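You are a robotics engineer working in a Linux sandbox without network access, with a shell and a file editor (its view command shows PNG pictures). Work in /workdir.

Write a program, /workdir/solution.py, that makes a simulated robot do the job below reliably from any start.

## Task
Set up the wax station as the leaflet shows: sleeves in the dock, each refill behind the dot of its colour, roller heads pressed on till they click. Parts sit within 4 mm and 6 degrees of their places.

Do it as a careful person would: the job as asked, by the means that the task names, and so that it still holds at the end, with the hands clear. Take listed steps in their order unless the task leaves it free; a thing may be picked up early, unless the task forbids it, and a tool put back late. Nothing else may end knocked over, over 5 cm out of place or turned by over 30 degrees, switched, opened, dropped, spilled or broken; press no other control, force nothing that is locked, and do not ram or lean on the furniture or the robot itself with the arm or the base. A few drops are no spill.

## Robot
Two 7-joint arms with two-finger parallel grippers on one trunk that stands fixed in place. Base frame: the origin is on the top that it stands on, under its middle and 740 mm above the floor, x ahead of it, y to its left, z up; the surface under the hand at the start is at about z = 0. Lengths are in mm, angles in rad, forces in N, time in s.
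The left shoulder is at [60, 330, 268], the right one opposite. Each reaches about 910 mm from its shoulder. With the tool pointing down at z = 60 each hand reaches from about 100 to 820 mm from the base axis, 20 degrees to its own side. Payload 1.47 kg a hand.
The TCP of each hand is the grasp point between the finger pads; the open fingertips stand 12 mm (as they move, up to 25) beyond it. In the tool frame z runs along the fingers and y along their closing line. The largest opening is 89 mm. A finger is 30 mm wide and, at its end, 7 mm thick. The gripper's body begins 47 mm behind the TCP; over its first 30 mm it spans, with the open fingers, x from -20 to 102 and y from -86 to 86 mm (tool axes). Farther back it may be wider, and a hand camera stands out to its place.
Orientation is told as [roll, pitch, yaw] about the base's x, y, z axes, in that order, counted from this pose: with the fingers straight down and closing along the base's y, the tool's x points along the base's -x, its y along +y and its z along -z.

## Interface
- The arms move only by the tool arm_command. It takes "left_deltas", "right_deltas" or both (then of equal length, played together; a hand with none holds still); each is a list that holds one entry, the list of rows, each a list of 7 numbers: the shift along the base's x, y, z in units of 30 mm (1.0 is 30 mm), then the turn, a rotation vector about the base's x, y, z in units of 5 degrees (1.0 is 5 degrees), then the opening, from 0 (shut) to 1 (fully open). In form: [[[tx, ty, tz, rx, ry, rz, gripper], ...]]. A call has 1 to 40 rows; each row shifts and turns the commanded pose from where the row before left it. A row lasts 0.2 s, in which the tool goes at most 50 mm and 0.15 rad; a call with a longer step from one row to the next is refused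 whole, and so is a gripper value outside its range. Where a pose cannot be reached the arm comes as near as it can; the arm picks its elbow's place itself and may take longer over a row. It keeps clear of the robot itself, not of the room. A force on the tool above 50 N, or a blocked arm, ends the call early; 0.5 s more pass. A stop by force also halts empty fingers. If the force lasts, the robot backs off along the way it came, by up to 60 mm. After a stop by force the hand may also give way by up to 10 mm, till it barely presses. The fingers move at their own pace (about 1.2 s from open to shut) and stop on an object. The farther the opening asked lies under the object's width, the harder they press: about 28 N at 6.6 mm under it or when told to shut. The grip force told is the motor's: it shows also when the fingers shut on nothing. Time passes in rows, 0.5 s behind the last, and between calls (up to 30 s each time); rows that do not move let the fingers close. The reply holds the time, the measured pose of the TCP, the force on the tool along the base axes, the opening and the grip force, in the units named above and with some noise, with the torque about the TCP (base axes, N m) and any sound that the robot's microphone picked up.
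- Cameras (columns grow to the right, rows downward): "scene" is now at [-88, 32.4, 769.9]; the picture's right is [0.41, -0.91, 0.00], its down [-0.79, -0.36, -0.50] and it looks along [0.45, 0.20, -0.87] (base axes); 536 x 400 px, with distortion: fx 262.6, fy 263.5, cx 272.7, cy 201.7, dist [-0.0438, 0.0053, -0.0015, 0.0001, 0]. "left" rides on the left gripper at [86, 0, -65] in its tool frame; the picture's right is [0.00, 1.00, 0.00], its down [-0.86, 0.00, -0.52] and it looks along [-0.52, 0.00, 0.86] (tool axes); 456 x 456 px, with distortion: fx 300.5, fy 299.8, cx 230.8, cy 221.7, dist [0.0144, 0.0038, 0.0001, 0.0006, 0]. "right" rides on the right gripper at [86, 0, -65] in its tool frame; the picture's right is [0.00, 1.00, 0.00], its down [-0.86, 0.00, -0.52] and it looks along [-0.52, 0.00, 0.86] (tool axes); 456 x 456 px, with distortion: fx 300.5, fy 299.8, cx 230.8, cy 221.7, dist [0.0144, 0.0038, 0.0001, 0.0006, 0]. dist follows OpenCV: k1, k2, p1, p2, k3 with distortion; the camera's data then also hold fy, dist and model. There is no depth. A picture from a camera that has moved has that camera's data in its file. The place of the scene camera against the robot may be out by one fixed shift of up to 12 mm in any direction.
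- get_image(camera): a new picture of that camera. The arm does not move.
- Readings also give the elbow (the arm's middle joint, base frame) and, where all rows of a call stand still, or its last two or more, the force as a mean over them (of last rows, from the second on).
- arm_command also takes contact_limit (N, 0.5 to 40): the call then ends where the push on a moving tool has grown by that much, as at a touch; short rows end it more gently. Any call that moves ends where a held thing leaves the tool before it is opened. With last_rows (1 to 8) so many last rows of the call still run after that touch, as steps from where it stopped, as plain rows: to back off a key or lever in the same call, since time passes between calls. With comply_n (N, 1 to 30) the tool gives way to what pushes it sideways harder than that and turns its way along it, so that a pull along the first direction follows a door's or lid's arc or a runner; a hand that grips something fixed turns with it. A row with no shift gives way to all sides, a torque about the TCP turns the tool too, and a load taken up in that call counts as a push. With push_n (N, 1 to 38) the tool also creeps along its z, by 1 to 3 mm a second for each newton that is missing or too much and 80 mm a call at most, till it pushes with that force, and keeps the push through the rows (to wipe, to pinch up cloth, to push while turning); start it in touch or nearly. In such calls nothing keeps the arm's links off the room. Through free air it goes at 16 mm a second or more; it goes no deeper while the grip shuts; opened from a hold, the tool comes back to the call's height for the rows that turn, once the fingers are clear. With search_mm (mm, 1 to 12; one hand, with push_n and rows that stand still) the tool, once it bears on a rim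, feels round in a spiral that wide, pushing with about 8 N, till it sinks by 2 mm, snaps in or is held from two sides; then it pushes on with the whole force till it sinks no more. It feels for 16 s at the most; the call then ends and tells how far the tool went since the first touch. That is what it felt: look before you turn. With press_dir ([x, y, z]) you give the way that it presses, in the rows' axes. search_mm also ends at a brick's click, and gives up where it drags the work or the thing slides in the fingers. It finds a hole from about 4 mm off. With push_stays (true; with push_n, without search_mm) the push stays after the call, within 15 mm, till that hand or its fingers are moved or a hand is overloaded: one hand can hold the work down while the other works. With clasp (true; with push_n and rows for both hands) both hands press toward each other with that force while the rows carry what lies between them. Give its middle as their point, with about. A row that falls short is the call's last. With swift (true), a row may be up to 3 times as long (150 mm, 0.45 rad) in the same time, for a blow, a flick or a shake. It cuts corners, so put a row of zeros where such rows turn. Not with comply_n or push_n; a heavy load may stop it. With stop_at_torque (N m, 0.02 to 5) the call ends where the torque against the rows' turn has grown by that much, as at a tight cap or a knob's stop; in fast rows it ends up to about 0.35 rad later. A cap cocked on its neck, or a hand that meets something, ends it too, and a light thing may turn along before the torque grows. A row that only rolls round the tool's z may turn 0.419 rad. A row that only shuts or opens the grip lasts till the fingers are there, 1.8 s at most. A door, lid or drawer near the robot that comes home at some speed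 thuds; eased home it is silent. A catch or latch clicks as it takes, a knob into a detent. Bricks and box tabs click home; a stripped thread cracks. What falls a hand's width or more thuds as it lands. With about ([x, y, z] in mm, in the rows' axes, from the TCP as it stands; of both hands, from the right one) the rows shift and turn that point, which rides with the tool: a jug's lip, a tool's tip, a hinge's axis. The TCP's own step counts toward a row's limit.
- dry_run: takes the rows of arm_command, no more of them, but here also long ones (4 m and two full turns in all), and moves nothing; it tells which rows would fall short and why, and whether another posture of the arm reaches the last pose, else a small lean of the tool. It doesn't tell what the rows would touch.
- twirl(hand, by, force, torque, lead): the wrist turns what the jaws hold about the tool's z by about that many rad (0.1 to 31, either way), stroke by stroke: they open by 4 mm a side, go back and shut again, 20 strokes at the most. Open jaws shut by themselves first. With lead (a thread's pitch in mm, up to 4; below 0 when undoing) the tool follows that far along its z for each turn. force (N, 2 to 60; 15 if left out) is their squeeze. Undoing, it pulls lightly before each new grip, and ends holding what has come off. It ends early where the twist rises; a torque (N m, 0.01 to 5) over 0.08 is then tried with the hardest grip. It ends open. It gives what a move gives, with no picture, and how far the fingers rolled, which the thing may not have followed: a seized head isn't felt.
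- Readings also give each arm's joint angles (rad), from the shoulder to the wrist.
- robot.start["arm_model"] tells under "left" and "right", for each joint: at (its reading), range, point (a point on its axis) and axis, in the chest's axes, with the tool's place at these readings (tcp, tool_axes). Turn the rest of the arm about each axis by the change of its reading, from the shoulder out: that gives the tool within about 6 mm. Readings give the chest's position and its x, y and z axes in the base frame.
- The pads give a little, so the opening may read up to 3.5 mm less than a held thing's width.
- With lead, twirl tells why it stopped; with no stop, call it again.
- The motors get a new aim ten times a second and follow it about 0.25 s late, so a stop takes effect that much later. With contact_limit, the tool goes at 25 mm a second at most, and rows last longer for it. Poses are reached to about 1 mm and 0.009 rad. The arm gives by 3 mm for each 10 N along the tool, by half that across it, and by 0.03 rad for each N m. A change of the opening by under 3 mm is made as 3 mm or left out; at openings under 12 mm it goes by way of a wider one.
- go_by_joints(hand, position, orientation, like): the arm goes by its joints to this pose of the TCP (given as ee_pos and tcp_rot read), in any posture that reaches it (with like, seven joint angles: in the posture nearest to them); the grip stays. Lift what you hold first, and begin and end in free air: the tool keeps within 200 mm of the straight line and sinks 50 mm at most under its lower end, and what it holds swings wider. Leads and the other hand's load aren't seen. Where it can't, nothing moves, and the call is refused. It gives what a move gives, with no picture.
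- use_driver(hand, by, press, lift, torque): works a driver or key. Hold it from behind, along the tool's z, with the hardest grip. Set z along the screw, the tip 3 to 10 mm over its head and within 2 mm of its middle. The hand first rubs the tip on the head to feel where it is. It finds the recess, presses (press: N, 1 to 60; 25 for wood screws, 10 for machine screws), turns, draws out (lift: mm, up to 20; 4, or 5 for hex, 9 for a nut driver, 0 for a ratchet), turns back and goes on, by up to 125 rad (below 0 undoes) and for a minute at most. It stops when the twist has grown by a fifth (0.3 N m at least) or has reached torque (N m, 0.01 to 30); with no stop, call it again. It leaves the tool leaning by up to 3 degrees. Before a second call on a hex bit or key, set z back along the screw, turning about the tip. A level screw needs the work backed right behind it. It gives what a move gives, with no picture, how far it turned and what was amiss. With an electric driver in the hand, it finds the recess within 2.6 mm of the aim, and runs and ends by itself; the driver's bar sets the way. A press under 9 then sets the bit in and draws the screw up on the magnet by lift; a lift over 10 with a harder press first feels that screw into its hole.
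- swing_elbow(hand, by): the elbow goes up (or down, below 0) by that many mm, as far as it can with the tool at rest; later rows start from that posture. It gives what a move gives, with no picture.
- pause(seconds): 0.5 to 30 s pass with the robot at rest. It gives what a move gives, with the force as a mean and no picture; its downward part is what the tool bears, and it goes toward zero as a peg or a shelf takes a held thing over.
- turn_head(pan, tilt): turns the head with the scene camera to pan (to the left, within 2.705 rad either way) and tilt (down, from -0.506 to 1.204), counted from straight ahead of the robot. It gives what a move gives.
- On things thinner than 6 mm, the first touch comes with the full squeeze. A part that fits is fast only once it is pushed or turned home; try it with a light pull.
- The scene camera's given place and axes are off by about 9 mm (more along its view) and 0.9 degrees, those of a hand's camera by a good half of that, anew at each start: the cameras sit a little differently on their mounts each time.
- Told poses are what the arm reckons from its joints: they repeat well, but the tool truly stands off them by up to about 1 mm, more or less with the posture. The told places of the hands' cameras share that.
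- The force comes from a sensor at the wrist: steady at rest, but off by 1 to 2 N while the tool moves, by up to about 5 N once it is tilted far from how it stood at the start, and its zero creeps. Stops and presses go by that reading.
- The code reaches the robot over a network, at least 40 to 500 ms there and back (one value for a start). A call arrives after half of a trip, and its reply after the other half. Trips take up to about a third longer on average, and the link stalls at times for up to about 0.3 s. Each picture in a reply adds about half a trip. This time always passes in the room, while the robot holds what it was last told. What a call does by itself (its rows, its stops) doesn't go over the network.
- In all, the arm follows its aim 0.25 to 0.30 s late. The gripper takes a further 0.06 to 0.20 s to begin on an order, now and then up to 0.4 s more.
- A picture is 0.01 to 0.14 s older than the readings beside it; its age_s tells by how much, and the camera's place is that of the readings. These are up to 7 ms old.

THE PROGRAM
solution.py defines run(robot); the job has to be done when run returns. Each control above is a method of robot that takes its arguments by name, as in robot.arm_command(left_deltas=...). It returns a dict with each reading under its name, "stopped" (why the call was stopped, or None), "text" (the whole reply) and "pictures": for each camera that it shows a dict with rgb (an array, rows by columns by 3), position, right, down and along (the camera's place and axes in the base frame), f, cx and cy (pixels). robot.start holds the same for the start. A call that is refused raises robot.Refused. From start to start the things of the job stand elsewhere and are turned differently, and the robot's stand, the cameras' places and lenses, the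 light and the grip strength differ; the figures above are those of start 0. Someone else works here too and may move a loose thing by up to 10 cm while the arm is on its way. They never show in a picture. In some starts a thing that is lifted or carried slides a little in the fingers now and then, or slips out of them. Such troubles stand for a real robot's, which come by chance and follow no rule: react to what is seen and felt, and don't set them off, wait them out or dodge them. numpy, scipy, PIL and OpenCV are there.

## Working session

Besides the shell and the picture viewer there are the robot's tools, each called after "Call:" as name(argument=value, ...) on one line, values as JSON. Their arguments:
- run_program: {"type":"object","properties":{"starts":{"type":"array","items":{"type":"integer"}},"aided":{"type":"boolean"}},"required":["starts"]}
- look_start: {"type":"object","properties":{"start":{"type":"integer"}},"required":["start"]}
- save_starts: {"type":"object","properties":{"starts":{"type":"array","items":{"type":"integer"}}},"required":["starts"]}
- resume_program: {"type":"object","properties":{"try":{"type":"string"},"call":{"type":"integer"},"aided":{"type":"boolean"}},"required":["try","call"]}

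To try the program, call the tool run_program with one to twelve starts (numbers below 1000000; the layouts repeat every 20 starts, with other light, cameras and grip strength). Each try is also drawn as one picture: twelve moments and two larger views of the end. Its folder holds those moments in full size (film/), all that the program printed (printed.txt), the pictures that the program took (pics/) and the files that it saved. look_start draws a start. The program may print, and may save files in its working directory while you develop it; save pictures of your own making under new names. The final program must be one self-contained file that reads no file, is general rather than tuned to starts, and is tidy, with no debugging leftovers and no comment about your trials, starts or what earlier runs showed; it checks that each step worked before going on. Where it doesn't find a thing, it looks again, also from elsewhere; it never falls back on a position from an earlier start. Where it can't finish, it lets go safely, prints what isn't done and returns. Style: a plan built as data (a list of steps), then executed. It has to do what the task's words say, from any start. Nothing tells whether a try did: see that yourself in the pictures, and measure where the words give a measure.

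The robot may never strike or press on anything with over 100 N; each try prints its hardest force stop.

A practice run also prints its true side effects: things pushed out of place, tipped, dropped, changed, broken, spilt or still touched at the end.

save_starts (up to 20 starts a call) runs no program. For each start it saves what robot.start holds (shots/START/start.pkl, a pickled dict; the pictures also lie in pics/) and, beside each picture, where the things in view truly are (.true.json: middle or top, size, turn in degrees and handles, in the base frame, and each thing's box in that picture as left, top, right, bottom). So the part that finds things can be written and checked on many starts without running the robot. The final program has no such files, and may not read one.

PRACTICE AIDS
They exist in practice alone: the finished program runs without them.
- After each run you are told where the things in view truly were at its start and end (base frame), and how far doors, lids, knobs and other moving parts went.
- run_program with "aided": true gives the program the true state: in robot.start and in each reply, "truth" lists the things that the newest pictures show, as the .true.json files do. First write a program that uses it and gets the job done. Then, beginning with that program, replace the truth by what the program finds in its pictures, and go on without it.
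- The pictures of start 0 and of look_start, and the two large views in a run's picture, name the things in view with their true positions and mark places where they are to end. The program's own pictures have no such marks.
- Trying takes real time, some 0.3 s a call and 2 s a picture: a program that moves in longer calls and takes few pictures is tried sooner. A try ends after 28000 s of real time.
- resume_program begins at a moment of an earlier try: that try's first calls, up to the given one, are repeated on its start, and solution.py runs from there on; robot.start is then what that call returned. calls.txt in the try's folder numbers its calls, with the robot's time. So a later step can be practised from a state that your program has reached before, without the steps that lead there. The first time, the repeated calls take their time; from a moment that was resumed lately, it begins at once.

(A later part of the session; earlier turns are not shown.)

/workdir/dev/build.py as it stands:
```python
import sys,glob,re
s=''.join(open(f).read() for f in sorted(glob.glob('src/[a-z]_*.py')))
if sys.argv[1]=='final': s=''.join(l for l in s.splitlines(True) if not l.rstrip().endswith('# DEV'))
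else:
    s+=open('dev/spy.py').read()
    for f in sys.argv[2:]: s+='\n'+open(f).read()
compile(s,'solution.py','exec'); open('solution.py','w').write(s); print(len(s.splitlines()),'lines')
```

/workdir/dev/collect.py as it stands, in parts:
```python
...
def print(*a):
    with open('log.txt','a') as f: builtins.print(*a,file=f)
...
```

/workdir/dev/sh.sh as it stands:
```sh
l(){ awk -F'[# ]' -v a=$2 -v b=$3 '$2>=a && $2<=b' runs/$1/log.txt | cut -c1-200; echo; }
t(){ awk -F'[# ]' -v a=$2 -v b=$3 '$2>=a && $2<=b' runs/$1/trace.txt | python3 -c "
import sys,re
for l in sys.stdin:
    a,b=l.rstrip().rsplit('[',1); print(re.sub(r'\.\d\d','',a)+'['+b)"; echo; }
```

Call:
run_program(starts=[103,104,109,110], aided=true)

```text
start 103: the program ran to its end; ended at 646 s after 373 calls; force stops 0; side effects: none; picture: runs/028_start103/film.png
truly, at the start (base frame, mm): wax heater dock middle [335.0, 175.0, 23.0], turned -79.0 degrees; heater sleeve middle [306.0, 563.0, 56.0], turned 151.0 degrees; honey wax refill middle [369.0, -100.0, 66.0], turned -85.0 degrees; heater sleeve middle [320.0, 470.0, 56.0], turned -90.0 degrees; aloe wax refill middle [375.0, -172.0, 66.0], turned -85.0 degrees; heater sleeve middle [317.0, 369.0, 56.0], turned 11.0 degrees; berry wax refill middle [363.0, -29.0, 66.0], turned -85.0 degrees; roller head middle [282.0, -28.0, 21.0], turned -85.0 degrees; roller head middle [289.0, -107.0, 21.0], turned -85.0 degrees; roller head middle [296.0, -187.0, 21.0], turned -85.0 degrees; wax station leaflet middle [558.0, 188.0, 133.0], turned -91.0 degrees; wax refill board middle [329.0, -104.0, 15.0], turned -85.0 degrees; heater sleeve board middle [320.0, 470.0, 3.0], turned -90.0 degrees
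truly, at the end (base frame, mm): wax heater dock middle [336.0, 175.0, 23.0], turned -79.0 degrees; heater sleeve middle [343.0, 178.0, 68.0], turned 101.0 degrees; honey wax refill middle [329.0, 254.0, 88.0], turned -79.0 degrees; heater sleeve middle [358.0, 101.0, 68.0], turned -79.0 degrees; aloe wax refill middle [343.0, 178.0, 88.0], turned -79.0 degrees; heater sleeve middle [329.0, 253.0, 68.0], turned -79.0 degrees; berry wax refill middle [358.0, 102.0, 88.0], turned -79.0 degrees; roller head middle [330.0, 254.0, 153.0], turned -79.0 degrees; roller head middle [343.0, 178.0, 153.0], turned -79.0 degrees; roller head middle [358.0, 102.0, 153.0], turned -80.0 degrees; heater sleeve board middle [320.0, 470.0, 3.0], turned -90.0 degrees

start 104: the program ran to its end; ended at 890 s after 441 calls; force stops 0; side effects: none; picture: runs/028_start104/film.png
truly, at the start (base frame, mm): wax heater dock middle [383.0, 184.0, 23.0], turned -95.0 degrees; heater sleeve middle [295.0, 554.0, 56.0], turned -76.0 degrees; honey wax refill middle [360.0, -90.0, 66.0], turned -90.0 degrees; heater sleeve middle [326.0, 484.0, 56.0], turned 12.0 degrees; aloe wax refill middle [360.0, -162.0, 66.0], turned -90.0 degrees; heater sleeve middle [337.0, 383.0, 56.0], turned -76.0 degrees; berry wax refill middle [360.0, -18.0, 66.0], turned -90.0 degrees; roller head middle [280.0, -10.0, 21.0], turned -90.0 degrees; roller head middle [280.0, -90.0, 21.0], turned -90.0 degrees; roller head middle [280.0, -170.0, 21.0], turned -90.0 degrees; wax refill board middle [320.0, -90.0, 15.0], turned -90.0 degrees; wax station leaflet middle [567.0, 144.0, 133.0], turned -89.0 degrees; heater sleeve board middle [316.0, 469.0, 3.0], turned -76.0 degrees
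truly, at the end (base frame, mm): wax heater dock middle [383.0, 184.0, 23.0], turned -95.0 degrees; heater sleeve middle [384.0, 105.0, 68.0], turned -95.0 degrees; honey wax refill middle [397.0, 261.0, 88.0], turned -94.0 degrees; heater sleeve middle [390.0, 183.0, 68.0], turned -95.0 degrees; aloe wax refill middle [390.0, 183.0, 88.0], turned -95.0 degrees; heater sleeve middle [397.0, 262.0, 68.0], turned -94.0 degrees; berry wax refill middle [383.0, 105.0, 88.0], turned -95.0 degrees; roller head middle [397.0, 261.0, 153.0], turned -94.0 degrees; roller head middle [390.0, 183.0, 153.0], turned -95.0 degrees; roller head middle [383.0, 105.0, 153.0], turned -94.0 degrees; heater sleeve board middle [316.0, 469.0, 3.0], turned -76.0 degrees

start 109: the program ran to its end; ended at 715 s after 346 calls; force stops 0; side effects: none; picture: runs/028_start109/film.png
truly, at the start (base frame, mm): wax heater dock middle [331.0, 192.0, 23.0], turned -96.0 degrees; heater sleeve middle [316.0, 562.0, 56.0], turned -88.0 degrees; honey wax refill middle [360.0, -90.0, 66.0], turned -90.0 degrees; heater sleeve middle [302.0, 484.0, 56.0], turned 170.0 degrees; aloe wax refill middle [360.0, -162.0, 66.0], turned -90.0 degrees; heater sleeve middle [323.0, 386.0, 56.0], turned -88.0 degrees; berry wax refill middle [360.0, -18.0, 66.0], turned -90.0 degrees; roller head middle [280.0, -10.0, 21.0], turned -90.0 degrees; roller head middle [280.0, -90.0, 21.0], turned -90.0 degrees; roller head middle [280.0, -170.0, 21.0], turned -90.0 degrees; wax station leaflet middle [543.0, 267.0, 133.0], turned -97.0 degrees; wax refill board middle [320.0, -90.0, 15.0], turned -90.0 degrees; heater sleeve board middle [320.0, 474.0, 3.0], turned -88.0 degrees
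truly, at the end (base frame, mm): wax heater dock middle [331.0, 192.0, 23.0], turned -96.0 degrees; heater sleeve middle [330.0, 115.0, 68.0], turned -96.0 degrees; honey wax refill middle [348.0, 269.0, 88.0], turned -96.0 degrees; heater sleeve middle [348.0, 269.0, 68.0], turned 84.0 degrees; aloe wax refill middle [340.0, 193.0, 88.0], turned -96.0 degrees; heater sleeve middle [340.0, 192.0, 68.0], turned -96.0 degrees; berry wax refill middle [330.0, 115.0, 88.0], turned -96.0 degrees; roller head middle [348.0, 269.0, 153.0], turned -96.0 degrees; roller head middle [340.0, 193.0, 154.0], turned -97.0 degrees; roller head middle [330.0, 115.0, 153.0], turned -96.0 degrees; heater sleeve board middle [320.0, 474.0, 3.0], turned -88.0 degrees

start 110: the program ran to its end; ended at 962 s after 570 calls; force stops 0; side effects: none; picture: runs/028_start110/film.png
truly, at the start (base frame, mm): wax heater dock middle [381.0, 188.0, 23.0], turned -86.0 degrees; heater sleeve middle [313.0, 569.0, 56.0], turned -94.0 degrees; honey wax refill middle [360.0, -90.0, 66.0], turned -90.0 degrees; heater sleeve middle [327.0, 491.0, 56.0], turned -166.0 degrees; aloe wax refill middle [360.0, -162.0, 66.0], turned -90.0 degrees; heater sleeve middle [296.0, 406.0, 56.0], turned -130.0 degrees; berry wax refill middle [360.0, -18.0, 66.0], turned -90.0 degrees; roller head middle [280.0, -10.0, 21.0], turned -90.0 degrees; roller head middle [280.0, -90.0, 21.0], turned -90.0 degrees; roller head middle [295.0, -189.0, 21.0], turned -179.0 degrees; wax station leaflet middle [561.0, 188.0, 133.0], turned -91.0 degrees; wax refill board middle [320.0, -90.0, 15.0], turned -90.0 degrees
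truly, at the end (base frame, mm): wax heater dock middle [381.0, 188.0, 23.0], turned -86.0 degrees; heater sleeve middle [395.0, 111.0, 68.0], turned 95.0 degrees; honey wax refill middle [382.0, 266.0, 88.0], turned -86.0 degrees; heater sleeve middle [382.0, 266.0, 68.0], turned 94.0 degrees; aloe wax refill middle [390.0, 188.0, 88.0], turned -86.0 degrees; heater sleeve middle [390.0, 188.0, 68.0], turned 94.0 degrees; berry wax refill middle [394.0, 112.0, 88.0], turned -85.0 degrees; roller head middle [382.0, 266.0, 153.0], turned -85.0 degrees; roller head middle [390.0, 188.0, 153.0], turned -85.0 degrees; roller head middle [394.0, 112.0, 153.0], turned -85.0 degrees; heater sleeve board middle [307.0, 481.0, 3.0], turned -94.0 degrees
```

```bash
cd /workdir && python3 dev/sum.py 028 | grep -E "^028|^    |large"; . dev/sh.sh; t 028_start110 290 420 | cut -c1-190 | awk 'NR%2==0' | head -50
```

```text
028_start103
    #84 LAY SETBACK the fingers met something at the refill
028_start104
    #75 LAY none refill
    #151 SETBACK sleeve in bay 3 it slipped out of the fingers
    #174 STANDUP left sleeve <260 543 26 y-52 t94> 62 [-142 4 1]
    #186 SETDOWN <152 67 19 y130 t90> [40 0 0] [42 329 564]
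    #199 STANDUP left sleeve <151 68 20 y129 t90> 62 [39 40 -0]
    #226 SETDOWN <189 149 0 y-150 t0> [119 -50 0] [149 240 537]
028_start109
    #71 LAY none refill
    #103 INSERT sleeve in bay 1 (0, 0) left 25 [0 0 -1]
    #104 ! ['the left tool went since the first touch: [-0, -0, -26]', 'stopped in row 2 (left hand): it sank and bears again, or is held from two sides'] [347 267 107] 38
    #105 SEARCHED -0 [-0 0 0]
028_start110
    #136 LAY done refill <251 -366 11 y90 t90>
    #335 STANDUP right refill <252 -367 11 y89 t90> 49 [179 -35 0]
    #342 SETBACK refill in bay 3 the refill is no longer where it was
    #376 STANDUP left refill <241 -302 11 y87 t90> 49 [-2 0 -0]
    #388 SETDOWN <145 12 12 y130 t90> [39 0 0] [76 303 564]
    #401 STANDUP left refill <145 12 12 y130 t90> 49 [40 35 -0]
    #427 SETDOWN <189 0 -0 y-169 t0> [100 -55 0] [106 110 464]
large board 11 0.78 0.79 0.80 0.91
large dock 4 0.79 0.80 0.84 0.86
large leaflet 11 0.75 0.75 0.82 0.85
large rack 11 0.64 0.65 0.70 0.77
#309 531.5 right 23 {} [365 189 223] [-0 0 -160] [-0 0 0] 69 [189 -199 502] [0.65 0.51 0.52 1.44 -0.25 1.26 0.84]
#313 537.1 right 8 {} [270 209 216] [-0 0 -90] [0 0 0] 69 [168 -201 513] [0.69 0.45 0.63 1.57 -0.28 1.21 -0.20]
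#317 541.3 right 6 {} [367 239 280] [-0 -0 -89] [0 0 0] 69 [201 -145 454] [0.81 0.74 0.55 0.90 -0.35 1.58 -0.35]
#321 547.2 right 11 {} [414 173 255] [0 20 -14] [0 0 -0] 69 [263 -199 443] [0.41 0.81 0.83 1.00 -0.23 1.61 -1.80]
#325 558.3 right 37 {} [327 -385 215] [-0 -5 134] [0 0 0] 88 [-42 -229 528] [-0.65 -0.67 0.35 2.61 0.27 1.26 0.32]
#329 570.1 right 32 {} [252 -400 214] [-0 -15 30] [0 0 0] 88 [-24 -73 392] [-1.18 -1.30 0.38 2.89 0.63 1.55 1.52]
#336 581.4 right 2 {} [366 -335 215] [-0 -15 -150] [0 -0 0] 65 [9 -272 556] [-0.51 -0.40 0.52 2.40 0.06 1.33 -0.59]
#338 583.8 right 4 {} [367 -350 215] [-0 -24 -164] [0 0 0] 65 [61 -297 564] [-0.59 -0.21 0.57 2.24 -0.02 1.49 -0.31]
#340 586.4 right 2 {} [368 -367 214] [0 -35 179] [1 0 0] 65 [113 -335 561] [-0.64 0.01 0.56 2.08 -0.05 1.67 -0.06]
#343 589.3 right 1 {} [368 -367 69] [-0 -35 179] [1 0 -0] 68 [177 -382 537] [-0.64 0.28 0.57 2.25 -0.18 1.28 0.07]
#345 592.4 right 4 {} [397 -366 214] [-0 -35 179] [1 0 -0] 68 [138 -351 554] [-0.63 0.11 0.57 1.97 -0.08 1.69 -0.02]
#347 595.7 right 5 {} [351 -431 340] [-0 -23 -159] [0 -0 0] 68 [38 -282 561] [-0.70 -0.32 0.45 2.00 -0.10 1.76 -0.65]
#349 599.0 right 5 {} [259 -559 340] [0 0 -119] [-0 -0 0] 68 [-45 -265 539] [-0.63 -0.60 -0.16 2.25 -0.09 1.48 -1.80]
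#351 601.1 right 2 {} [259 -559 340] [0 -0 -120] [0 -0 0] 68 [-45 -265 539] [-0.63 -0.60 -0.16 2.25 -0.09 1.48 -1.80]
#353 604.9 left 8 {} [310 593 333] [-0 25 89] [-0 -0 -0] 88 [-59 550 429] [0.89 -1.07 -1.12 1.81 -0.51 1.91 -1.68]
#357 609.8 left 8 {} [309 214 333] [-0 24 89] [-0 -0 -0] 88 [-58 517 468] [0.89 -0.99 -0.51 2.48 -0.05 1.34 -1.03]
#361 615.1 left 8 {} [309 -166 333] [0 24 90] [0 -0 -0] 88 [83 292 562] [1.23 -0.03 -0.19 1.91 0.28 0.90 -0.67]
#365 635.6 left 19 {} [272 -278 214] [0 15 132] [0 -0 -0] 88 [73 156 509] [1.62 0.46 -0.44 1.59 0.11 0.89 0.37]
#369 644.6 left 19 {} [307 -239 215] [-0 -14 149] [0 -0 -0] 88 [150 96 429] [1.28 0.83 -0.36 0.87 0.38 1.70 0.47]
#379 657.7 left 2 {} [318 -305 65] [0 0 -2] [-0 -0 -0] 65 [163 81 394] [1.18 0.96 0.01 1.07 -0.01 1.11 -1.99]
#381 661.0 left 8 {'contact_limit': 6} [318 -306 26] [0 0 -2] [0 -0 -0] 65 [165 75 379] [1.18 1.01 0.02 1.08 -0.02 1.05 -2.00]
#384 666.7 left 14 {} [318 -305 214] [0 0 -2] [0 -0 -1] 49 [160 83 403] [1.18 0.92 0.01 0.70 -0.00 1.52 -2.00]
#388 676.5 left 15 {'contact_limit': 4} [204 62 26] [0 0 39] [-0 -0 1] 49 [76 303 564] [1.13 -0.07 -0.06 2.84 -0.01 0.37 -1.36]
#390 679.4 left 5 {} [203 62 76] [-0 -0 39] [0 -0 -0] 65 [49 357 563] [1.12 -0.27 -0.04 2.82 -0.04 0.59 -1.33]
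#393 689.5 left 18 {} [194 90 214] [0 15 84] [0 -0 -0] 88 [-33 505 488] [1.05 -0.91 -0.11 2.85 0.09 1.00 -0.73]
#397 697.3 left 22 {} [254 60 215] [0 -15 -169] [0 -0 -0] 88 [26 364 561] [0.80 -0.34 0.01 2.41 0.23 1.23 0.88]
#403 703.1 left 2 {} [254 60 215] [0 -15 -170] [0 -0 -0] 65 [26 364 561] [0.80 -0.34 0.01 2.41 0.23 1.23 0.88]
#405 706.8 left 6 {} [246 71 215] [0 5 130] [0 -0 -0] 65 [-6 430 540] [0.98 -0.59 -0.02 2.63 -0.02 1.01 0.10]
#407 710.5 left 6 {} [238 82 215] [0 24 70] [0 -0 -0] 65 [33 520 494] [1.28 -0.85 -0.56 2.79 -0.04 0.90 -1.05]
#409 713.5 left 2 {} [235 87 215] [0 35 40] [0 -0 -0] 65 [99 519 494] [1.56 -0.80 -0.92 2.62 0.00 1.11 -1.61]
#412 716.5 left 2 {} [230 84 61] [0 35 40] [0 -0 -0] 65 [167 448 519] [1.97 -0.56 -1.48 2.79 0.04 0.61 -1.91]
#414 720.7 left 1 {} [214 70 30] [0 35 40] [0 -0 0] 48 [199 424 513] [2.24 -0.56 -1.70 2.81 0.07 0.46 -1.93]
#419 725.8 left 2 {} [213 70 215] [0 34 40] [0 -0 -1] 48 [104 518 494] [1.59 -0.81 -0.88 2.65 0.02 1.06 -1.55]
```

```bash
cd /workdir && . dev/sh.sh; l 028_start103 40 90 | cut -c1-170; t 028_start103 60 88 | cut -c1-190; l 028_start109 85 110 | cut -c1-170
```

```text
#45 calib 23 0.13 [-2.65 1.63 -1.84 0.69 0.25 -0.25 0.32 -0.09 -0.03]
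#45 calib 23 0.13 [-2.69 1.64 -1.85 0.70 0.26 -0.25 -0.00 -0.00 -0.00]
#45 calib 23 0.13 [-2.69 1.63 -1.85 0.70 0.26 -0.25 0.00 0.00 -0.00]
#45 LAY begin refill 1
#49   near refill <369.5 -100.6 6.4 y-85.1 t0>(err 0.5 -0.6 -1.6 y-0.1) 0.73
#49   lean refill <368.0 -99.8 6.4 y-85.0 t1>(err -0.2 -0.2 -1.6 y0.0) 0.89 -0.00
#57   hover refill <368.9 -100.5 8.0 y-85.5 t0>(err -0.1 -0.5 0.0 y-0.5) 0.77
#57   grasp refill <369.0 -100.5 7.8 y-85.2 t0>(err 0.0 -0.5 -0.2 y-0.2) 23 39 -3.83 [-0.00 0.00 93.00]
#63   gripped refill 22.80 0.92 0.51
#72   near refill <189.5 -0.7 -1.4 y-99.8 t0>(err -0.3 -0.6 -1.4 y0.2) 0.68
#72   lean refill <190.0 -0.9 -1.4 y-99.9 t0>(err -0.2 -0.6 -1.4 y0.1) 0.34 0.03
#82   hover refill <188.8 -0.6 -0.9 y-100.0 t0>(err -1.1 -0.5 -0.9 y-0.0) 0.59
#82   grasp refill <189.5 -0.6 -0.9 y-99.7 t0>(err -0.4 -0.5 -0.9 y0.3) 49 65 28.61 [-62.71 -0.00 70.18]
#84 LAY SETBACK the fingers met something at the refill

#60 111.2 right 2 {} [368 -100 139] [0 0 -85] [0 -0 0] 39 [44 -297 564] [-0.02 -0.20 0.65 2.49 0.17 0.81 -1.15]
#61 113.4 right 8 {'contact_limit': 6} [368 -100 100] [0 0 -85] [0 -0 0] 39 [75 -298 564] [-0.03 -0.09 0.67 2.53 0.10 0.68 -1.09]
#62 114.8 right 1 {} [368 -100 100] [0 0 -85] [0 0 -0] 22 [76 -298 563] [-0.03 -0.09 0.67 2.53 0.10 0.68 -1.09]
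#64 117.5 right 9 {} [368 -100 214] [0 0 -85] [0 0 -1] 22 [3 -298 559] [-0.03 -0.34 0.62 2.36 0.23 1.07 -1.20]
#65 120.7 right 13 {} [189 -0 117] [-0 -0 -99] [0 -0 -1] 22 [-55 -289 539] [0.06 -0.47 1.14 2.58 0.58 0.86 -0.64]
#66 124.4 right 16 {'contact_limit': 4} [191 0 92] [-0 -0 -99] [0 0 0] 22 [-34 -278 546] [-0.01 -0.39 1.24 2.61 0.55 0.75 -0.62]
#67 125.7 right 1 {} [190 -0 92] [-0 -0 -99] [0 0 -0] 39 [-34 -280 546] [-0.01 -0.39 1.24 2.61 0.56 0.75 -0.62]
#68 127.3 right 5 {} [190 -0 142] [-0 -0 -99] [0 0 -0] 39 [-66 -299 535] [0.11 -0.52 1.05 2.55 0.56 0.95 -0.64]
#69 130.4 right 12 {} [183 -5 230] [-0 -5 -144] [0 -0 -0] 88 [-108 -281 508] [-0.03 -0.72 0.98 2.33 0.60 1.41 0.03]
#71 134.8 right 18 {} [219 -39 219] [0 14 -55] [0 0 -0] 88 [-64 -361 536] [0.42 -0.60 0.44 2.58 0.55 1.13 -1.63]
#75 137.4 right 2 {} [219 -39 219] [0 14 -55] [0 -0 -0] 64 [-64 -361 536] [0.42 -0.60 0.44 2.58 0.55 1.13 -1.63]
#76 138.4 right 2 {} [219 -39 219] [0 14 -55] [0 0 -0] 64 [-64 -361 536] [0.42 -0.60 0.44 2.58 0.55 1.13 -1.63]
#77 139.9 right 4 {} [229 -30 217] [0 28 -39] [0 -0 0] 64 [-8 -348 557] [0.47 -0.41 0.27 2.50 0.63 1.21 -2.02]
#78 141.3 right 4 {} [240 -20 216] [-0 41 -25] [0 0 -0] 64 [66 -316 564] [0.47 -0.13 0.17 2.30 0.65 1.41 -2.32]
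#79 142.8 right 4 {} [250 -11 215] [-0 55 -10] [0 0 -0] 64 [148 -276 546] [0.46 0.18 0.16 2.03 0.61 1.68 -2.51]
#80 143.8 right 2 {} [249 -10 214] [-0 55 -9] [0 0 0] 64 [149 -275 546] [0.47 0.18 0.16 2.02 0.61 1.68 -2.51]
#81 145.3 right 4 {} [249 -10 118] [-0 54 -9] [0 0 1] 64 [188 -254 525] [0.48 0.35 0.18 2.10 0.59 1.47 -2.62]
#83 146.6 right 2 {} [241 -9 112] [-0 55 -10] [0 0 1] 64 [186 -253 525] [0.48 0.35 0.18 2.12 0.61 1.45 -2.62]
#84 148.0 right 8 {'contact_limit': 6} [234 -8 107] [-0 55 -10] [0 -0 1] 64 [186 -251 526] [0.49 0.35 0.19 2.14 0.62 1.42 -2.62]
#85 149.4 right 1 {} [233 -8 106] [-0 54 -10] [-0 0 2] 68 [185 -251 526] [0.49 0.34 0.19 2.15 0.61 1.42 -2.62]
#86 151.0 right 5 {} [274 -15 135] [-0 55 -10] [0 0 -0] 68 [196 -255 523] [0.44 0.37 0.17 2.01 0.56 1.55 -2.60]
#87 152.3 right 3 {} [274 -15 215] [-0 55 -10] [0 0 -0] 68 [165 -272 540] [0.41 0.24 0.18 1.95 0.58 1.72 -2.50]
#88 153.9 right 5 {} [274 -15 339] [-0 55 -10] [0 0 -0] 68 [141 -287 551] [0.38 0.14 0.19 1.74 0.63 1.99 -2.34]

#85 large rack <319.7 -90.0 0.0 y-90.1 t0> [0.71, 0.53, 0.34, 0.37, 0.36, 0.29, 0.28, 0.19]
#85 large board <319.6 474.4 0.0 y92.3 t0> [0.81, 0.81, 0.55, 0.55, 0.53, 0.53, 0.53, 0.53]
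#85 large leaflet <544.9 266.7 0.0 y82.9 t0> [0.77, 0.77, 0.31, 0.31, 0.63, 0.63, 0.23, 0.23, 0.21, 0.23, 0.55, 0.55, 0.26, 0.27, 0.77, 0.77]
#85 found sleeve <323.1 386.3 5.5 y-87.7 t0>(err 0.1 0.3 -0.5 y0.3) 0.90
#85 found sleeve <316.2 562.0 6.1 y92.2 t0>(err 0.2 -0.0 0.1 y0.2) 0.87
#85 found sleeve <302.3 483.5 6.1 y-9.6 t0>(err 0.3 -0.5 0.1 y0.4) 0.87
#85 found refill <190.4 0.7 -0.0 y79.7 t0>(err 0.4 -0.3 -0.0 y-0.3) 0.73
#85 found head <279.8 -9.9 4.4 y-89.8 t0>(err -0.2 0.1 -1.6 y0.2) 0.72
#85 found refill <359.9 -161.8 7.7 y-89.6 t0>(err -0.1 0.2 -0.3 y0.4) 0.71
#85 found head <279.7 -170.2 3.9 y-90.3 t0>(err -0.3 -0.2 -2.1 y-0.3) 0.70
#85 found head <279.7 -89.9 4.5 y89.9 t0>(err -0.3 0.1 -1.5 y-0.1) 0.68
#85 found refill <360.2 -18.0 8.3 y90.1 t0>(err 0.2 0.0 0.3 y0.1) 0.67
#85 STEP sleeve in bay 1
#89   near sleeve <302.3 483.3 5.4 y-9.8 t0>(err 0.3 -0.7 -0.6 y0.2) 0.91
#89   lean sleeve <302.2 483.2 5.5 y-9.8 t0>(err 0.3 -0.8 -0.5 y0.2) 0.09 0.00
#92   hover sleeve <302.6 483.6 5.5 y-10.0 t0>(err 0.6 -0.4 -0.5 y0.0) 0.89
#92   grasp sleeve <302.4 483.5 5.3 y-9.7 t0>(err 0.4 -0.5 -0.7 y0.3) 38 54 0.31 [0.00 -0.00 89.58]
#96   gripped sleeve 38.00 -0.35 0.77
#99   base dock <331.1 192.6 0.0 y-96.4 t0>(err 0.1 0.6 -0.0 y-0.4) 0.79 [0.64 0.06]
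#101   slide [0.45 0.25 0.48] 0.75 sleeve <347.1 270.4 68.3 y-96.2 t0>(err -0.0 -0.7 -0.7 y-0.2)
#103   INSERT sleeve in bay 1 (0, 0) left 25.95 [0.00 0.00 -1.50]
#104     ! ['the left tool went since the first touch: [-0.4, -0.8, -26.1]', 'stopped in row 2 (left hand): it sank and bears again, or is held from two sides; the comman
#105   SEARCHED -0.25 [-0.40 0.40 0.30]
```

```bash
cd /workdir && python3 dev/build.py dev && python3 -c "import solution; print('ok')"
```

```text
1465 lines
ok
```

Call:
run_program(starts=[112,113,114,115,116,117,118,119,120,121,122,123], aided=true)

```text
start 112: the program ran to its end; ended at 917 s after 430 calls; force stops 0; side effects: none; picture: runs/029_start112/film.png
truly, at the start (base frame, mm): wax heater dock middle [358.0, 201.0, 23.0], turned -87.0 degrees; heater sleeve middle [320.0, 558.0, 56.0], turned -90.0 degrees; honey wax refill middle [360.0, -90.0, 66.0], turned -90.0 degrees; heater sleeve middle [331.0, 475.0, 56.0], turned 175.0 degrees; aloe wax refill middle [360.0, -162.0, 66.0], turned -90.0 degrees; heater sleeve middle [327.0, 397.0, 56.0], turned 42.0 degrees; berry wax refill middle [360.0, -18.0, 66.0], turned -90.0 degrees; roller head middle [280.0, -10.0, 21.0], turned -90.0 degrees; roller head middle [280.0, -90.0, 21.0], turned -90.0 degrees; roller head middle [280.0, -170.0, 21.0], turned -90.0 degrees; wax refill board middle [320.0, -90.0, 15.0], turned -90.0 degrees; wax station leaflet middle [566.0, 239.0, 133.0], turned -91.0 degrees
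truly, at the end (base frame, mm): wax heater dock middle [358.0, 201.0, 23.0], turned -87.0 degrees; heater sleeve middle [370.0, 124.0, 68.0], turned 93.0 degrees; honey wax refill middle [362.0, 280.0, 88.0], turned -87.0 degrees; heater sleeve middle [363.0, 280.0, 68.0], turned 93.0 degrees; aloe wax refill middle [367.0, 203.0, 88.0], turned 93.0 degrees; heater sleeve middle [366.0, 202.0, 68.0], turned -87.0 degrees; berry wax refill middle [370.0, 125.0, 88.0], turned -87.0 degrees; roller head middle [362.0, 280.0, 153.0], turned -87.0 degrees; roller head middle [367.0, 203.0, 154.0], turned -87.0 degrees; roller head middle [370.0, 125.0, 153.0], turned -87.0 degrees; heater sleeve board middle [320.0, 470.0, 3.0], turned -90.0 degrees

start 113: the program ran to its end; ended at 1064 s after 495 calls; force stops 0; side effects: none; picture: runs/029_start113/film.png
truly, at the start (base frame, mm): wax heater dock middle [322.0, 139.0, 23.0], turned -96.0 degrees; heater sleeve middle [320.0, 508.0, 56.0], turned -90.0 degrees; honey wax refill middle [360.0, -140.0, 66.0], turned -90.0 degrees; heater sleeve middle [320.0, 420.0, 56.0], turned -90.0 degrees; aloe wax refill middle [360.0, -212.0, 66.0], turned -90.0 degrees; heater sleeve middle [320.0, 332.0, 56.0], turned -90.0 degrees; berry wax refill middle [360.0, -68.0, 66.0], turned -90.0 degrees; roller head middle [280.0, -60.0, 21.0], turned -90.0 degrees; roller head middle [295.0, -142.0, 21.0], turned -78.0 degrees; roller head middle [280.0, -220.0, 21.0], turned -90.0 degrees; wax station leaflet middle [588.0, 165.0, 133.0], turned -92.0 degrees; wax refill board middle [320.0, -140.0, 15.0], turned -90.0 degrees
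truly, at the end (base frame, mm): wax heater dock middle [322.0, 139.0, 23.0], turned -96.0 degrees; heater sleeve middle [323.0, 61.0, 68.0], turned 84.0 degrees; honey wax refill middle [339.0, 216.0, 88.0], turned -96.0 degrees; heater sleeve middle [330.0, 139.0, 68.0], turned -96.0 degrees; aloe wax refill middle [329.0, 139.0, 88.0], turned -96.0 degrees; heater sleeve middle [339.0, 216.0, 68.0], turned -96.0 degrees; berry wax refill middle [324.0, 60.0, 88.0], turned -96.0 degrees; roller head middle [339.0, 216.0, 153.0], turned -95.0 degrees; roller head middle [35.0, -219.0, 12.0], turned -18.0 degrees; roller head middle [329.0, 139.0, 153.0], turned -96.0 degrees; heater sleeve board middle [320.0, 420.0, 3.0], turned -90.0 degrees
Not done: head in bay 3, because the head is not where it was seen.

start 114: the program ran to its end; ended at 485 s after 289 calls; force stops 0; side effects: none; picture: runs/029_start114/film.png
truly, at the start (base frame, mm): wax heater dock middle [347.0, 172.0, 23.0], turned -83.0 degrees; heater sleeve middle [320.0, 558.0, 56.0], turned -90.0 degrees; honey wax refill middle [360.0, -90.0, 66.0], turned -90.0 degrees; heater sleeve middle [314.0, 492.0, 56.0], turned -176.0 degrees; aloe wax refill middle [360.0, -162.0, 66.0], turned -90.0 degrees; heater sleeve middle [320.0, 382.0, 56.0], turned -90.0 degrees; berry wax refill middle [360.0, -18.0, 66.0], turned -90.0 degrees; roller head middle [280.0, -10.0, 21.0], turned -90.0 degrees; roller head middle [280.0, -90.0, 21.0], turned -90.0 degrees; roller head middle [280.0, -170.0, 21.0], turned -90.0 degrees; wax refill board middle [320.0, -90.0, 15.0], turned -90.0 degrees; wax station leaflet middle [560.0, 278.0, 133.0], turned -100.0 degrees
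truly, at the end (base frame, mm): wax heater dock middle [347.0, 172.0, 23.0], turned -83.0 degrees; heater sleeve middle [355.0, 174.0, 68.0], turned 97.0 degrees; honey wax refill middle [346.0, 251.0, 88.0], turned -84.0 degrees; heater sleeve middle [364.0, 96.0, 68.0], turned 97.0 degrees; aloe wax refill middle [355.0, 174.0, 88.0], turned -83.0 degrees; heater sleeve middle [346.0, 251.0, 68.0], turned -84.0 degrees; berry wax refill middle [364.0, 97.0, 88.0], turned -83.0 degrees; roller head middle [346.0, 251.0, 153.0], turned -84.0 degrees; roller head middle [355.0, 174.0, 153.0], turned -84.0 degrees; roller head middle [364.0, 97.0, 153.0], turned -84.0 degrees; heater sleeve board middle [320.0, 470.0, 3.0], turned -90.0 degrees

start 115: the program ran to its end; ended at 478 s after 290 calls; force stops 0; side effects: none; picture: runs/029_start115/film.png
truly, at the start (base frame, mm): wax heater dock middle [397.0, 179.0, 23.0], turned -92.0 degrees; heater sleeve middle [320.0, 558.0, 56.0], turned -90.0 degrees; honey wax refill middle [360.0, -90.0, 66.0], turned -90.0 degrees; heater sleeve middle [320.0, 470.0, 56.0], turned -90.0 degrees; aloe wax refill middle [360.0, -162.0, 66.0], turned -90.0 degrees; heater sleeve middle [320.0, 382.0, 56.0], turned -90.0 degrees; berry wax refill middle [360.0, -18.0, 66.0], turned -90.0 degrees; roller head middle [280.0, -10.0, 21.0], turned -90.0 degrees; roller head middle [280.0, -90.0, 21.0], turned -90.0 degrees; roller head middle [280.0, -170.0, 21.0], turned -90.0 degrees; wax station leaflet middle [574.0, 197.0, 133.0], turned -89.0 degrees; wax refill board middle [320.0, -90.0, 15.0], turned -90.0 degrees; heater sleeve board middle [320.0, 470.0, 3.0], turned -90.0 degrees
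truly, at the end (base frame, mm): wax heater dock middle [397.0, 179.0, 23.0], turned -92.0 degrees; heater sleeve middle [403.0, 100.0, 68.0], turned -92.0 degrees; honey wax refill middle [408.0, 258.0, 88.0], turned -92.0 degrees; heater sleeve middle [405.0, 178.0, 68.0], turned -92.0 degrees; aloe wax refill middle [405.0, 179.0, 88.0], turned -92.0 degrees; heater sleeve middle [408.0, 258.0, 68.0], turned -92.0 degrees; berry wax refill middle [403.0, 100.0, 88.0], turned -92.0 degrees; roller head middle [408.0, 258.0, 153.0], turned -92.0 degrees; roller head middle [405.0, 179.0, 153.0], turned -92.0 degrees; roller head middle [403.0, 100.0, 153.0], turned -92.0 degrees; heater sleeve board middle [320.0, 470.0, 3.0], turned -90.0 degrees

start 116: the program ran to its end; ended at 455 s after 288 calls; force stops 0; side effects: none; picture: runs/029_start116/film.png
truly, at the start (base frame, mm): wax heater dock middle [300.0, 191.0, 23.0], turned -70.0 degrees; heater sleeve middle [270.0, 558.0, 56.0], turned -90.0 degrees; honey wax refill middle [310.0, -90.0, 66.0], turned -90.0 degrees; heater sleeve middle [259.0, 476.0, 56.0], turned 174.0 degrees; aloe wax refill middle [310.0, -162.0, 66.0], turned -90.0 degrees; heater sleeve middle [270.0, 382.0, 56.0], turned -90.0 degrees; berry wax refill middle [310.0, -18.0, 66.0], turned -90.0 degrees; roller head middle [230.0, -10.0, 21.0], turned -90.0 degrees; roller head middle [230.0, -90.0, 21.0], turned -90.0 degrees; roller head middle [230.0, -170.0, 21.0], turned -90.0 degrees; wax refill board middle [270.0, -90.0, 15.0], turned -90.0 degrees; wax station leaflet middle [523.0, 183.0, 133.0], turned -90.0 degrees
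truly, at the end (base frame, mm): wax heater dock middle [300.0, 190.0, 23.0], turned -70.0 degrees; heater sleeve middle [334.0, 121.0, 68.0], turned 110.0 degrees; honey wax refill middle [281.0, 266.0, 88.0], turned -70.0 degrees; heater sleeve middle [281.0, 266.0, 68.0], turned 110.0 degrees; aloe wax refill middle [307.0, 195.0, 88.0], turned -70.0 degrees; heater sleeve middle [307.0, 194.0, 68.0], turned -70.0 degrees; berry wax refill middle [334.0, 121.0, 88.0], turned -70.0 degrees; roller head middle [281.0, 266.0, 153.0], turned -69.0 degrees; roller head middle [307.0, 195.0, 153.0], turned -70.0 degrees; roller head middle [334.0, 122.0, 153.0], turned -70.0 degrees; heater sleeve board middle [270.0, 470.0, 3.0], turned -90.0 degrees

start 117: the program ran to its end; ended at 546 s after 289 calls; force stops 0; side effects: none; picture: runs/029_start117/film.png
truly, at the start (base frame, mm): wax heater dock middle [277.0, 196.0, 23.0], turned -89.0 degrees; heater sleeve middle [231.0, 553.0, 56.0], turned 56.0 degrees; honey wax refill middle [289.0, -94.0, 66.0], turned -78.0 degrees; heater sleeve middle [220.0, 470.0, 56.0], turned -90.0 degrees; aloe wax refill middle [305.0, -165.0, 66.0], turned -78.0 degrees; heater sleeve middle [220.0, 382.0, 56.0], turned -90.0 degrees; berry wax refill middle [274.0, -24.0, 66.0], turned -78.0 degrees; roller head middle [194.0, -33.0, 21.0], turned -78.0 degrees; roller head middle [211.0, -112.0, 21.0], turned -78.0 degrees; roller head middle [228.0, -190.0, 21.0], turned -78.0 degrees; wax station leaflet middle [479.0, 155.0, 133.0], turned -94.0 degrees; wax refill board middle [250.0, -103.0, 15.0], turned -78.0 degrees
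truly, at the end (base frame, mm): wax heater dock middle [277.0, 196.0, 23.0], turned -89.0 degrees; heater sleeve middle [284.0, 274.0, 68.0], turned -89.0 degrees; honey wax refill middle [283.0, 274.0, 88.0], turned -89.0 degrees; heater sleeve middle [286.0, 118.0, 68.0], turned 91.0 degrees; aloe wax refill middle [285.0, 197.0, 88.0], turned -89.0 degrees; heater sleeve middle [285.0, 197.0, 68.0], turned -89.0 degrees; berry wax refill middle [286.0, 118.0, 88.0], turned -89.0 degrees; roller head middle [283.0, 274.0, 153.0], turned -89.0 degrees; roller head middle [286.0, 118.0, 153.0], turned -89.0 degrees; roller head middle [285.0, 197.0, 153.0], turned -89.0 degrees; heater sleeve board middle [220.0, 470.0, 3.0], turned -90.0 degrees

start 118: the program ran to its end; ended at 490 s after 297 calls; force stops 0; side effects: none; picture: runs/029_start118/film.png
truly, at the start (base frame, mm): wax heater dock middle [308.0, 94.0, 23.0], turned -94.0 degrees; heater sleeve middle [281.0, 482.0, 56.0], turned 156.0 degrees; honey wax refill middle [310.0, -190.0, 66.0], turned -90.0 degrees; heater sleeve middle [253.0, 356.0, 56.0], turned 18.0 degrees; aloe wax refill middle [310.0, -262.0, 66.0], turned -90.0 degrees; heater sleeve middle [270.0, 282.0, 56.0], turned -90.0 degrees; berry wax refill middle [310.0, -118.0, 66.0], turned -90.0 degrees; roller head middle [230.0, -110.0, 21.0], turned -90.0 degrees; roller head middle [221.0, -195.0, 21.0], turned -33.0 degrees; roller head middle [230.0, -270.0, 21.0], turned -90.0 degrees; wax station leaflet middle [502.0, 136.0, 133.0], turned -87.0 degrees; wax refill board middle [270.0, -190.0, 15.0], turned -90.0 degrees
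truly, at the end (base frame, mm): wax heater dock middle [308.0, 94.0, 23.0], turned -94.0 degrees; heater sleeve middle [322.0, 171.0, 68.0], turned 86.0 degrees; honey wax refill middle [323.0, 170.0, 88.0], turned -94.0 degrees; heater sleeve middle [310.0, 16.0, 68.0], turned -94.0 degrees; aloe wax refill middle [317.0, 95.0, 88.0], turned -94.0 degrees; heater sleeve middle [316.0, 94.0, 68.0], turned -94.0 degrees; berry wax refill middle [310.0, 17.0, 88.0], turned -94.0 degrees; roller head middle [323.0, 170.0, 153.0], turned -94.0 degrees; roller head middle [310.0, 17.0, 153.0], turned -94.0 degrees; roller head middle [317.0, 95.0, 153.0], turned -94.0 degrees; heater sleeve board middle [270.0, 370.0, 3.0], turned -90.0 degrees

start 119: the program ran to its end; ended at 576 s after 291 calls; force stops 0; side effects: none; picture: runs/029_start119/film.png
truly, at the start (base frame, mm): wax heater dock middle [330.0, 85.0, 23.0], turned -83.0 degrees; heater sleeve middle [320.0, 458.0, 56.0], turned -90.0 degrees; honey wax refill middle [360.0, -190.0, 66.0], turned -90.0 degrees; heater sleeve middle [320.0, 370.0, 56.0], turned -90.0 degrees; aloe wax refill middle [360.0, -262.0, 66.0], turned -90.0 degrees; heater sleeve middle [300.0, 299.0, 56.0], turned -6.0 degrees; berry wax refill middle [360.0, -118.0, 66.0], turned -90.0 degrees; roller head middle [280.0, -110.0, 21.0], turned -90.0 degrees; roller head middle [280.0, -190.0, 21.0], turned -90.0 degrees; roller head middle [280.0, -270.0, 21.0], turned -90.0 degrees; wax station leaflet middle [527.0, 102.0, 133.0], turned -94.0 degrees; wax refill board middle [320.0, -190.0, 15.0], turned -90.0 degrees; heater sleeve board middle [320.0, 370.0, 3.0], turned -90.0 degrees
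truly, at the end (base frame, mm): wax heater dock middle [330.0, 85.0, 23.0], turned -83.0 degrees; heater sleeve middle [348.0, 10.0, 68.0], turned -82.0 degrees; honey wax refill middle [328.0, 165.0, 88.0], turned -82.0 degrees; heater sleeve middle [328.0, 164.0, 68.0], turned -82.0 degrees; aloe wax refill middle [338.0, 87.0, 88.0], turned -83.0 degrees; heater sleeve middle [338.0, 87.0, 68.0], turned -83.0 degrees; berry wax refill middle [348.0, 10.0, 88.0], turned -82.0 degrees; roller head middle [328.0, 165.0, 153.0], turned -82.0 degrees; roller head middle [338.0, 87.0, 153.0], turned -82.0 degrees; roller head middle [348.0, 10.0, 153.0], turned -82.0 degrees; heater sleeve board middle [320.0, 370.0, 3.0], turned -90.0 degrees

start 120: the program ran to its end; ended at 551 s after 331 calls; force stops 0; side effects: none; picture: runs/029_start120/film.png
truly, at the start (base frame, mm): wax heater dock middle [366.0, 193.0, 23.0], turned -73.0 degrees; heater sleeve middle [307.0, 586.0, 56.0], turned -101.0 degrees; honey wax refill middle [360.0, -90.0, 66.0], turned -90.0 degrees; heater sleeve middle [304.0, 477.0, 56.0], turned -95.0 degrees; aloe wax refill middle [360.0, -162.0, 66.0], turned -90.0 degrees; heater sleeve middle [320.0, 382.0, 56.0], turned -90.0 degrees; berry wax refill middle [360.0, -18.0, 66.0], turned -90.0 degrees; roller head middle [280.0, -10.0, 21.0], turned -90.0 degrees; roller head middle [280.0, -90.0, 21.0], turned -90.0 degrees; roller head middle [280.0, -170.0, 21.0], turned -90.0 degrees; wax refill board middle [320.0, -90.0, 15.0], turned -90.0 degrees; wax station leaflet middle [572.0, 220.0, 133.0], turned -93.0 degrees
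truly, at the end (base frame, mm): wax heater dock middle [366.0, 193.0, 23.0], turned -73.0 degrees; heater sleeve middle [374.0, 195.0, 68.0], turned 107.0 degrees; honey wax refill middle [352.0, 269.0, 88.0], turned -73.0 degrees; heater sleeve middle [397.0, 121.0, 68.0], turned -73.0 degrees; aloe wax refill middle [374.0, 196.0, 88.0], turned -73.0 degrees; heater sleeve middle [351.0, 270.0, 68.0], turned -73.0 degrees; berry wax refill middle [396.0, 122.0, 88.0], turned -74.0 degrees; roller head middle [352.0, 269.0, 153.0], turned -73.0 degrees; roller head middle [374.0, 195.0, 153.0], turned -73.0 degrees; roller head middle [396.0, 122.0, 153.0], turned -75.0 degrees; heater sleeve board middle [320.0, 470.0, 3.0], turned -90.0 degrees

start 121: the program ran to its end; ended at 716 s after 403 calls; force stops 0; side effects: none; picture: runs/029_start121/film.png
truly, at the start (base frame, mm): wax heater dock middle [383.0, 78.0, 23.0], turned -101.0 degrees; heater sleeve middle [320.0, 458.0, 56.0], turned -90.0 degrees; honey wax refill middle [364.0, -201.0, 66.0], turned -90.0 degrees; heater sleeve middle [325.0, 361.0, 56.0], turned -147.0 degrees; aloe wax refill middle [365.0, -273.0, 66.0], turned -90.0 degrees; heater sleeve middle [320.0, 282.0, 56.0], turned -90.0 degrees; berry wax refill middle [364.0, -129.0, 66.0], turned -90.0 degrees; roller head middle [284.0, -122.0, 21.0], turned -90.0 degrees; roller head middle [274.0, -197.0, 21.0], turned -172.0 degrees; roller head middle [291.0, -259.0, 21.0], turned -116.0 degrees; wax station leaflet middle [588.0, 74.0, 133.0], turned -91.0 degrees; wax refill board middle [324.0, -202.0, 15.0], turned -90.0 degrees
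truly, at the end (base frame, mm): wax heater dock middle [383.0, 78.0, 23.0], turned -101.0 degrees; heater sleeve middle [377.0, 0.0, 68.0], turned -101.0 degrees; honey wax refill middle [404.0, 153.0, 88.0], turned -100.0 degrees; heater sleeve middle [391.0, 77.0, 68.0], turned 79.0 degrees; aloe wax refill middle [391.0, 78.0, 88.0], turned -101.0 degrees; heater sleeve middle [405.0, 154.0, 68.0], turned -101.0 degrees; berry wax refill middle [377.0, 0.0, 88.0], turned -101.0 degrees; roller head middle [404.0, 153.0, 153.0], turned -101.0 degrees; roller head middle [377.0, 0.0, 153.0], turned 79.0 degrees; roller head middle [391.0, 78.0, 153.0], turned -100.0 degrees; heater sleeve board middle [320.0, 370.0, 3.0], turned -90.0 degrees

start 122: the program ran to its end; ended at 476 s after 290 calls; force stops 0; side effects: none; picture: runs/029_start122/film.png
truly, at the start (base frame, mm): wax heater dock middle [349.0, 135.0, 23.0], turned -91.0 degrees; heater sleeve middle [308.0, 540.0, 56.0], turned 38.0 degrees; honey wax refill middle [360.0, -140.0, 66.0], turned -90.0 degrees; heater sleeve middle [320.0, 420.0, 56.0], turned -90.0 degrees; aloe wax refill middle [360.0, -212.0, 66.0], turned -90.0 degrees; heater sleeve middle [320.0, 332.0, 56.0], turned -90.0 degrees; berry wax refill middle [360.0, -68.0, 66.0], turned -90.0 degrees; roller head middle [280.0, -60.0, 21.0], turned -90.0 degrees; roller head middle [280.0, -140.0, 21.0], turned -90.0 degrees; roller head middle [298.0, -235.0, 21.0], turned 76.0 degrees; wax station leaflet middle [582.0, 129.0, 133.0], turned -92.0 degrees; wax refill board middle [320.0, -140.0, 15.0], turned -90.0 degrees; heater sleeve board middle [320.0, 420.0, 3.0], turned -90.0 degrees
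truly, at the end (base frame, mm): wax heater dock middle [349.0, 135.0, 23.0], turned -91.0 degrees; heater sleeve middle [360.0, 213.0, 68.0], turned -91.0 degrees; honey wax refill middle [360.0, 213.0, 88.0], turned -92.0 degrees; heater sleeve middle [356.0, 56.0, 68.0], turned -92.0 degrees; aloe wax refill middle [358.0, 135.0, 88.0], turned -91.0 degrees; heater sleeve middle [358.0, 135.0, 68.0], turned -91.0 degrees; berry wax refill middle [356.0, 57.0, 88.0], turned -92.0 degrees; roller head middle [360.0, 213.0, 154.0], turned -92.0 degrees; roller head middle [358.0, 135.0, 153.0], turned -91.0 degrees; roller head middle [356.0, 57.0, 153.0], turned 89.0 degrees; heater sleeve board middle [320.0, 420.0, 3.0], turned -90.0 degrees

start 123: the program ran to its end; ended at 596 s after 324 calls; force stops 0; side effects: none; picture: runs/029_start123/film.png
truly, at the start (base frame, mm): wax heater dock middle [335.0, 175.0, 23.0], turned -79.0 degrees; heater sleeve middle [306.0, 563.0, 56.0], turned 151.0 degrees; honey wax refill middle [369.0, -100.0, 66.0], turned -85.0 degrees; heater sleeve middle [320.0, 470.0, 56.0], turned -90.0 degrees; aloe wax refill middle [375.0, -172.0, 66.0], turned -85.0 degrees; heater sleeve middle [317.0, 369.0, 56.0], turned 11.0 degrees; berry wax refill middle [363.0, -29.0, 66.0], turned -85.0 degrees; roller head middle [282.0, -28.0, 21.0], turned -85.0 degrees; roller head middle [289.0, -107.0, 21.0], turned -85.0 degrees; roller head middle [296.0, -187.0, 21.0], turned -85.0 degrees; wax refill board middle [329.0, -104.0, 15.0], turned -85.0 degrees; wax station leaflet middle [558.0, 188.0, 133.0], turned -91.0 degrees
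truly, at the end (base frame, mm): wax heater dock middle [336.0, 175.0, 23.0], turned -79.0 degrees; heater sleeve middle [328.0, 254.0, 68.0], turned 101.0 degrees; honey wax refill middle [328.0, 255.0, 88.0], turned -79.0 degrees; heater sleeve middle [359.0, 100.0, 68.0], turned -79.0 degrees; aloe wax refill middle [343.0, 178.0, 88.0], turned -79.0 degrees; heater sleeve middle [343.0, 178.0, 68.0], turned -79.0 degrees; berry wax refill middle [358.0, 101.0, 88.0], turned -79.0 degrees; roller head middle [328.0, 255.0, 153.0], turned -79.0 degrees; roller head middle [343.0, 178.0, 153.0], turned -79.0 degrees; roller head middle [358.0, 101.0, 153.0], turned -79.0 degrees; heater sleeve board middle [320.0, 470.0, 3.0], turned -90.0 degrees
```

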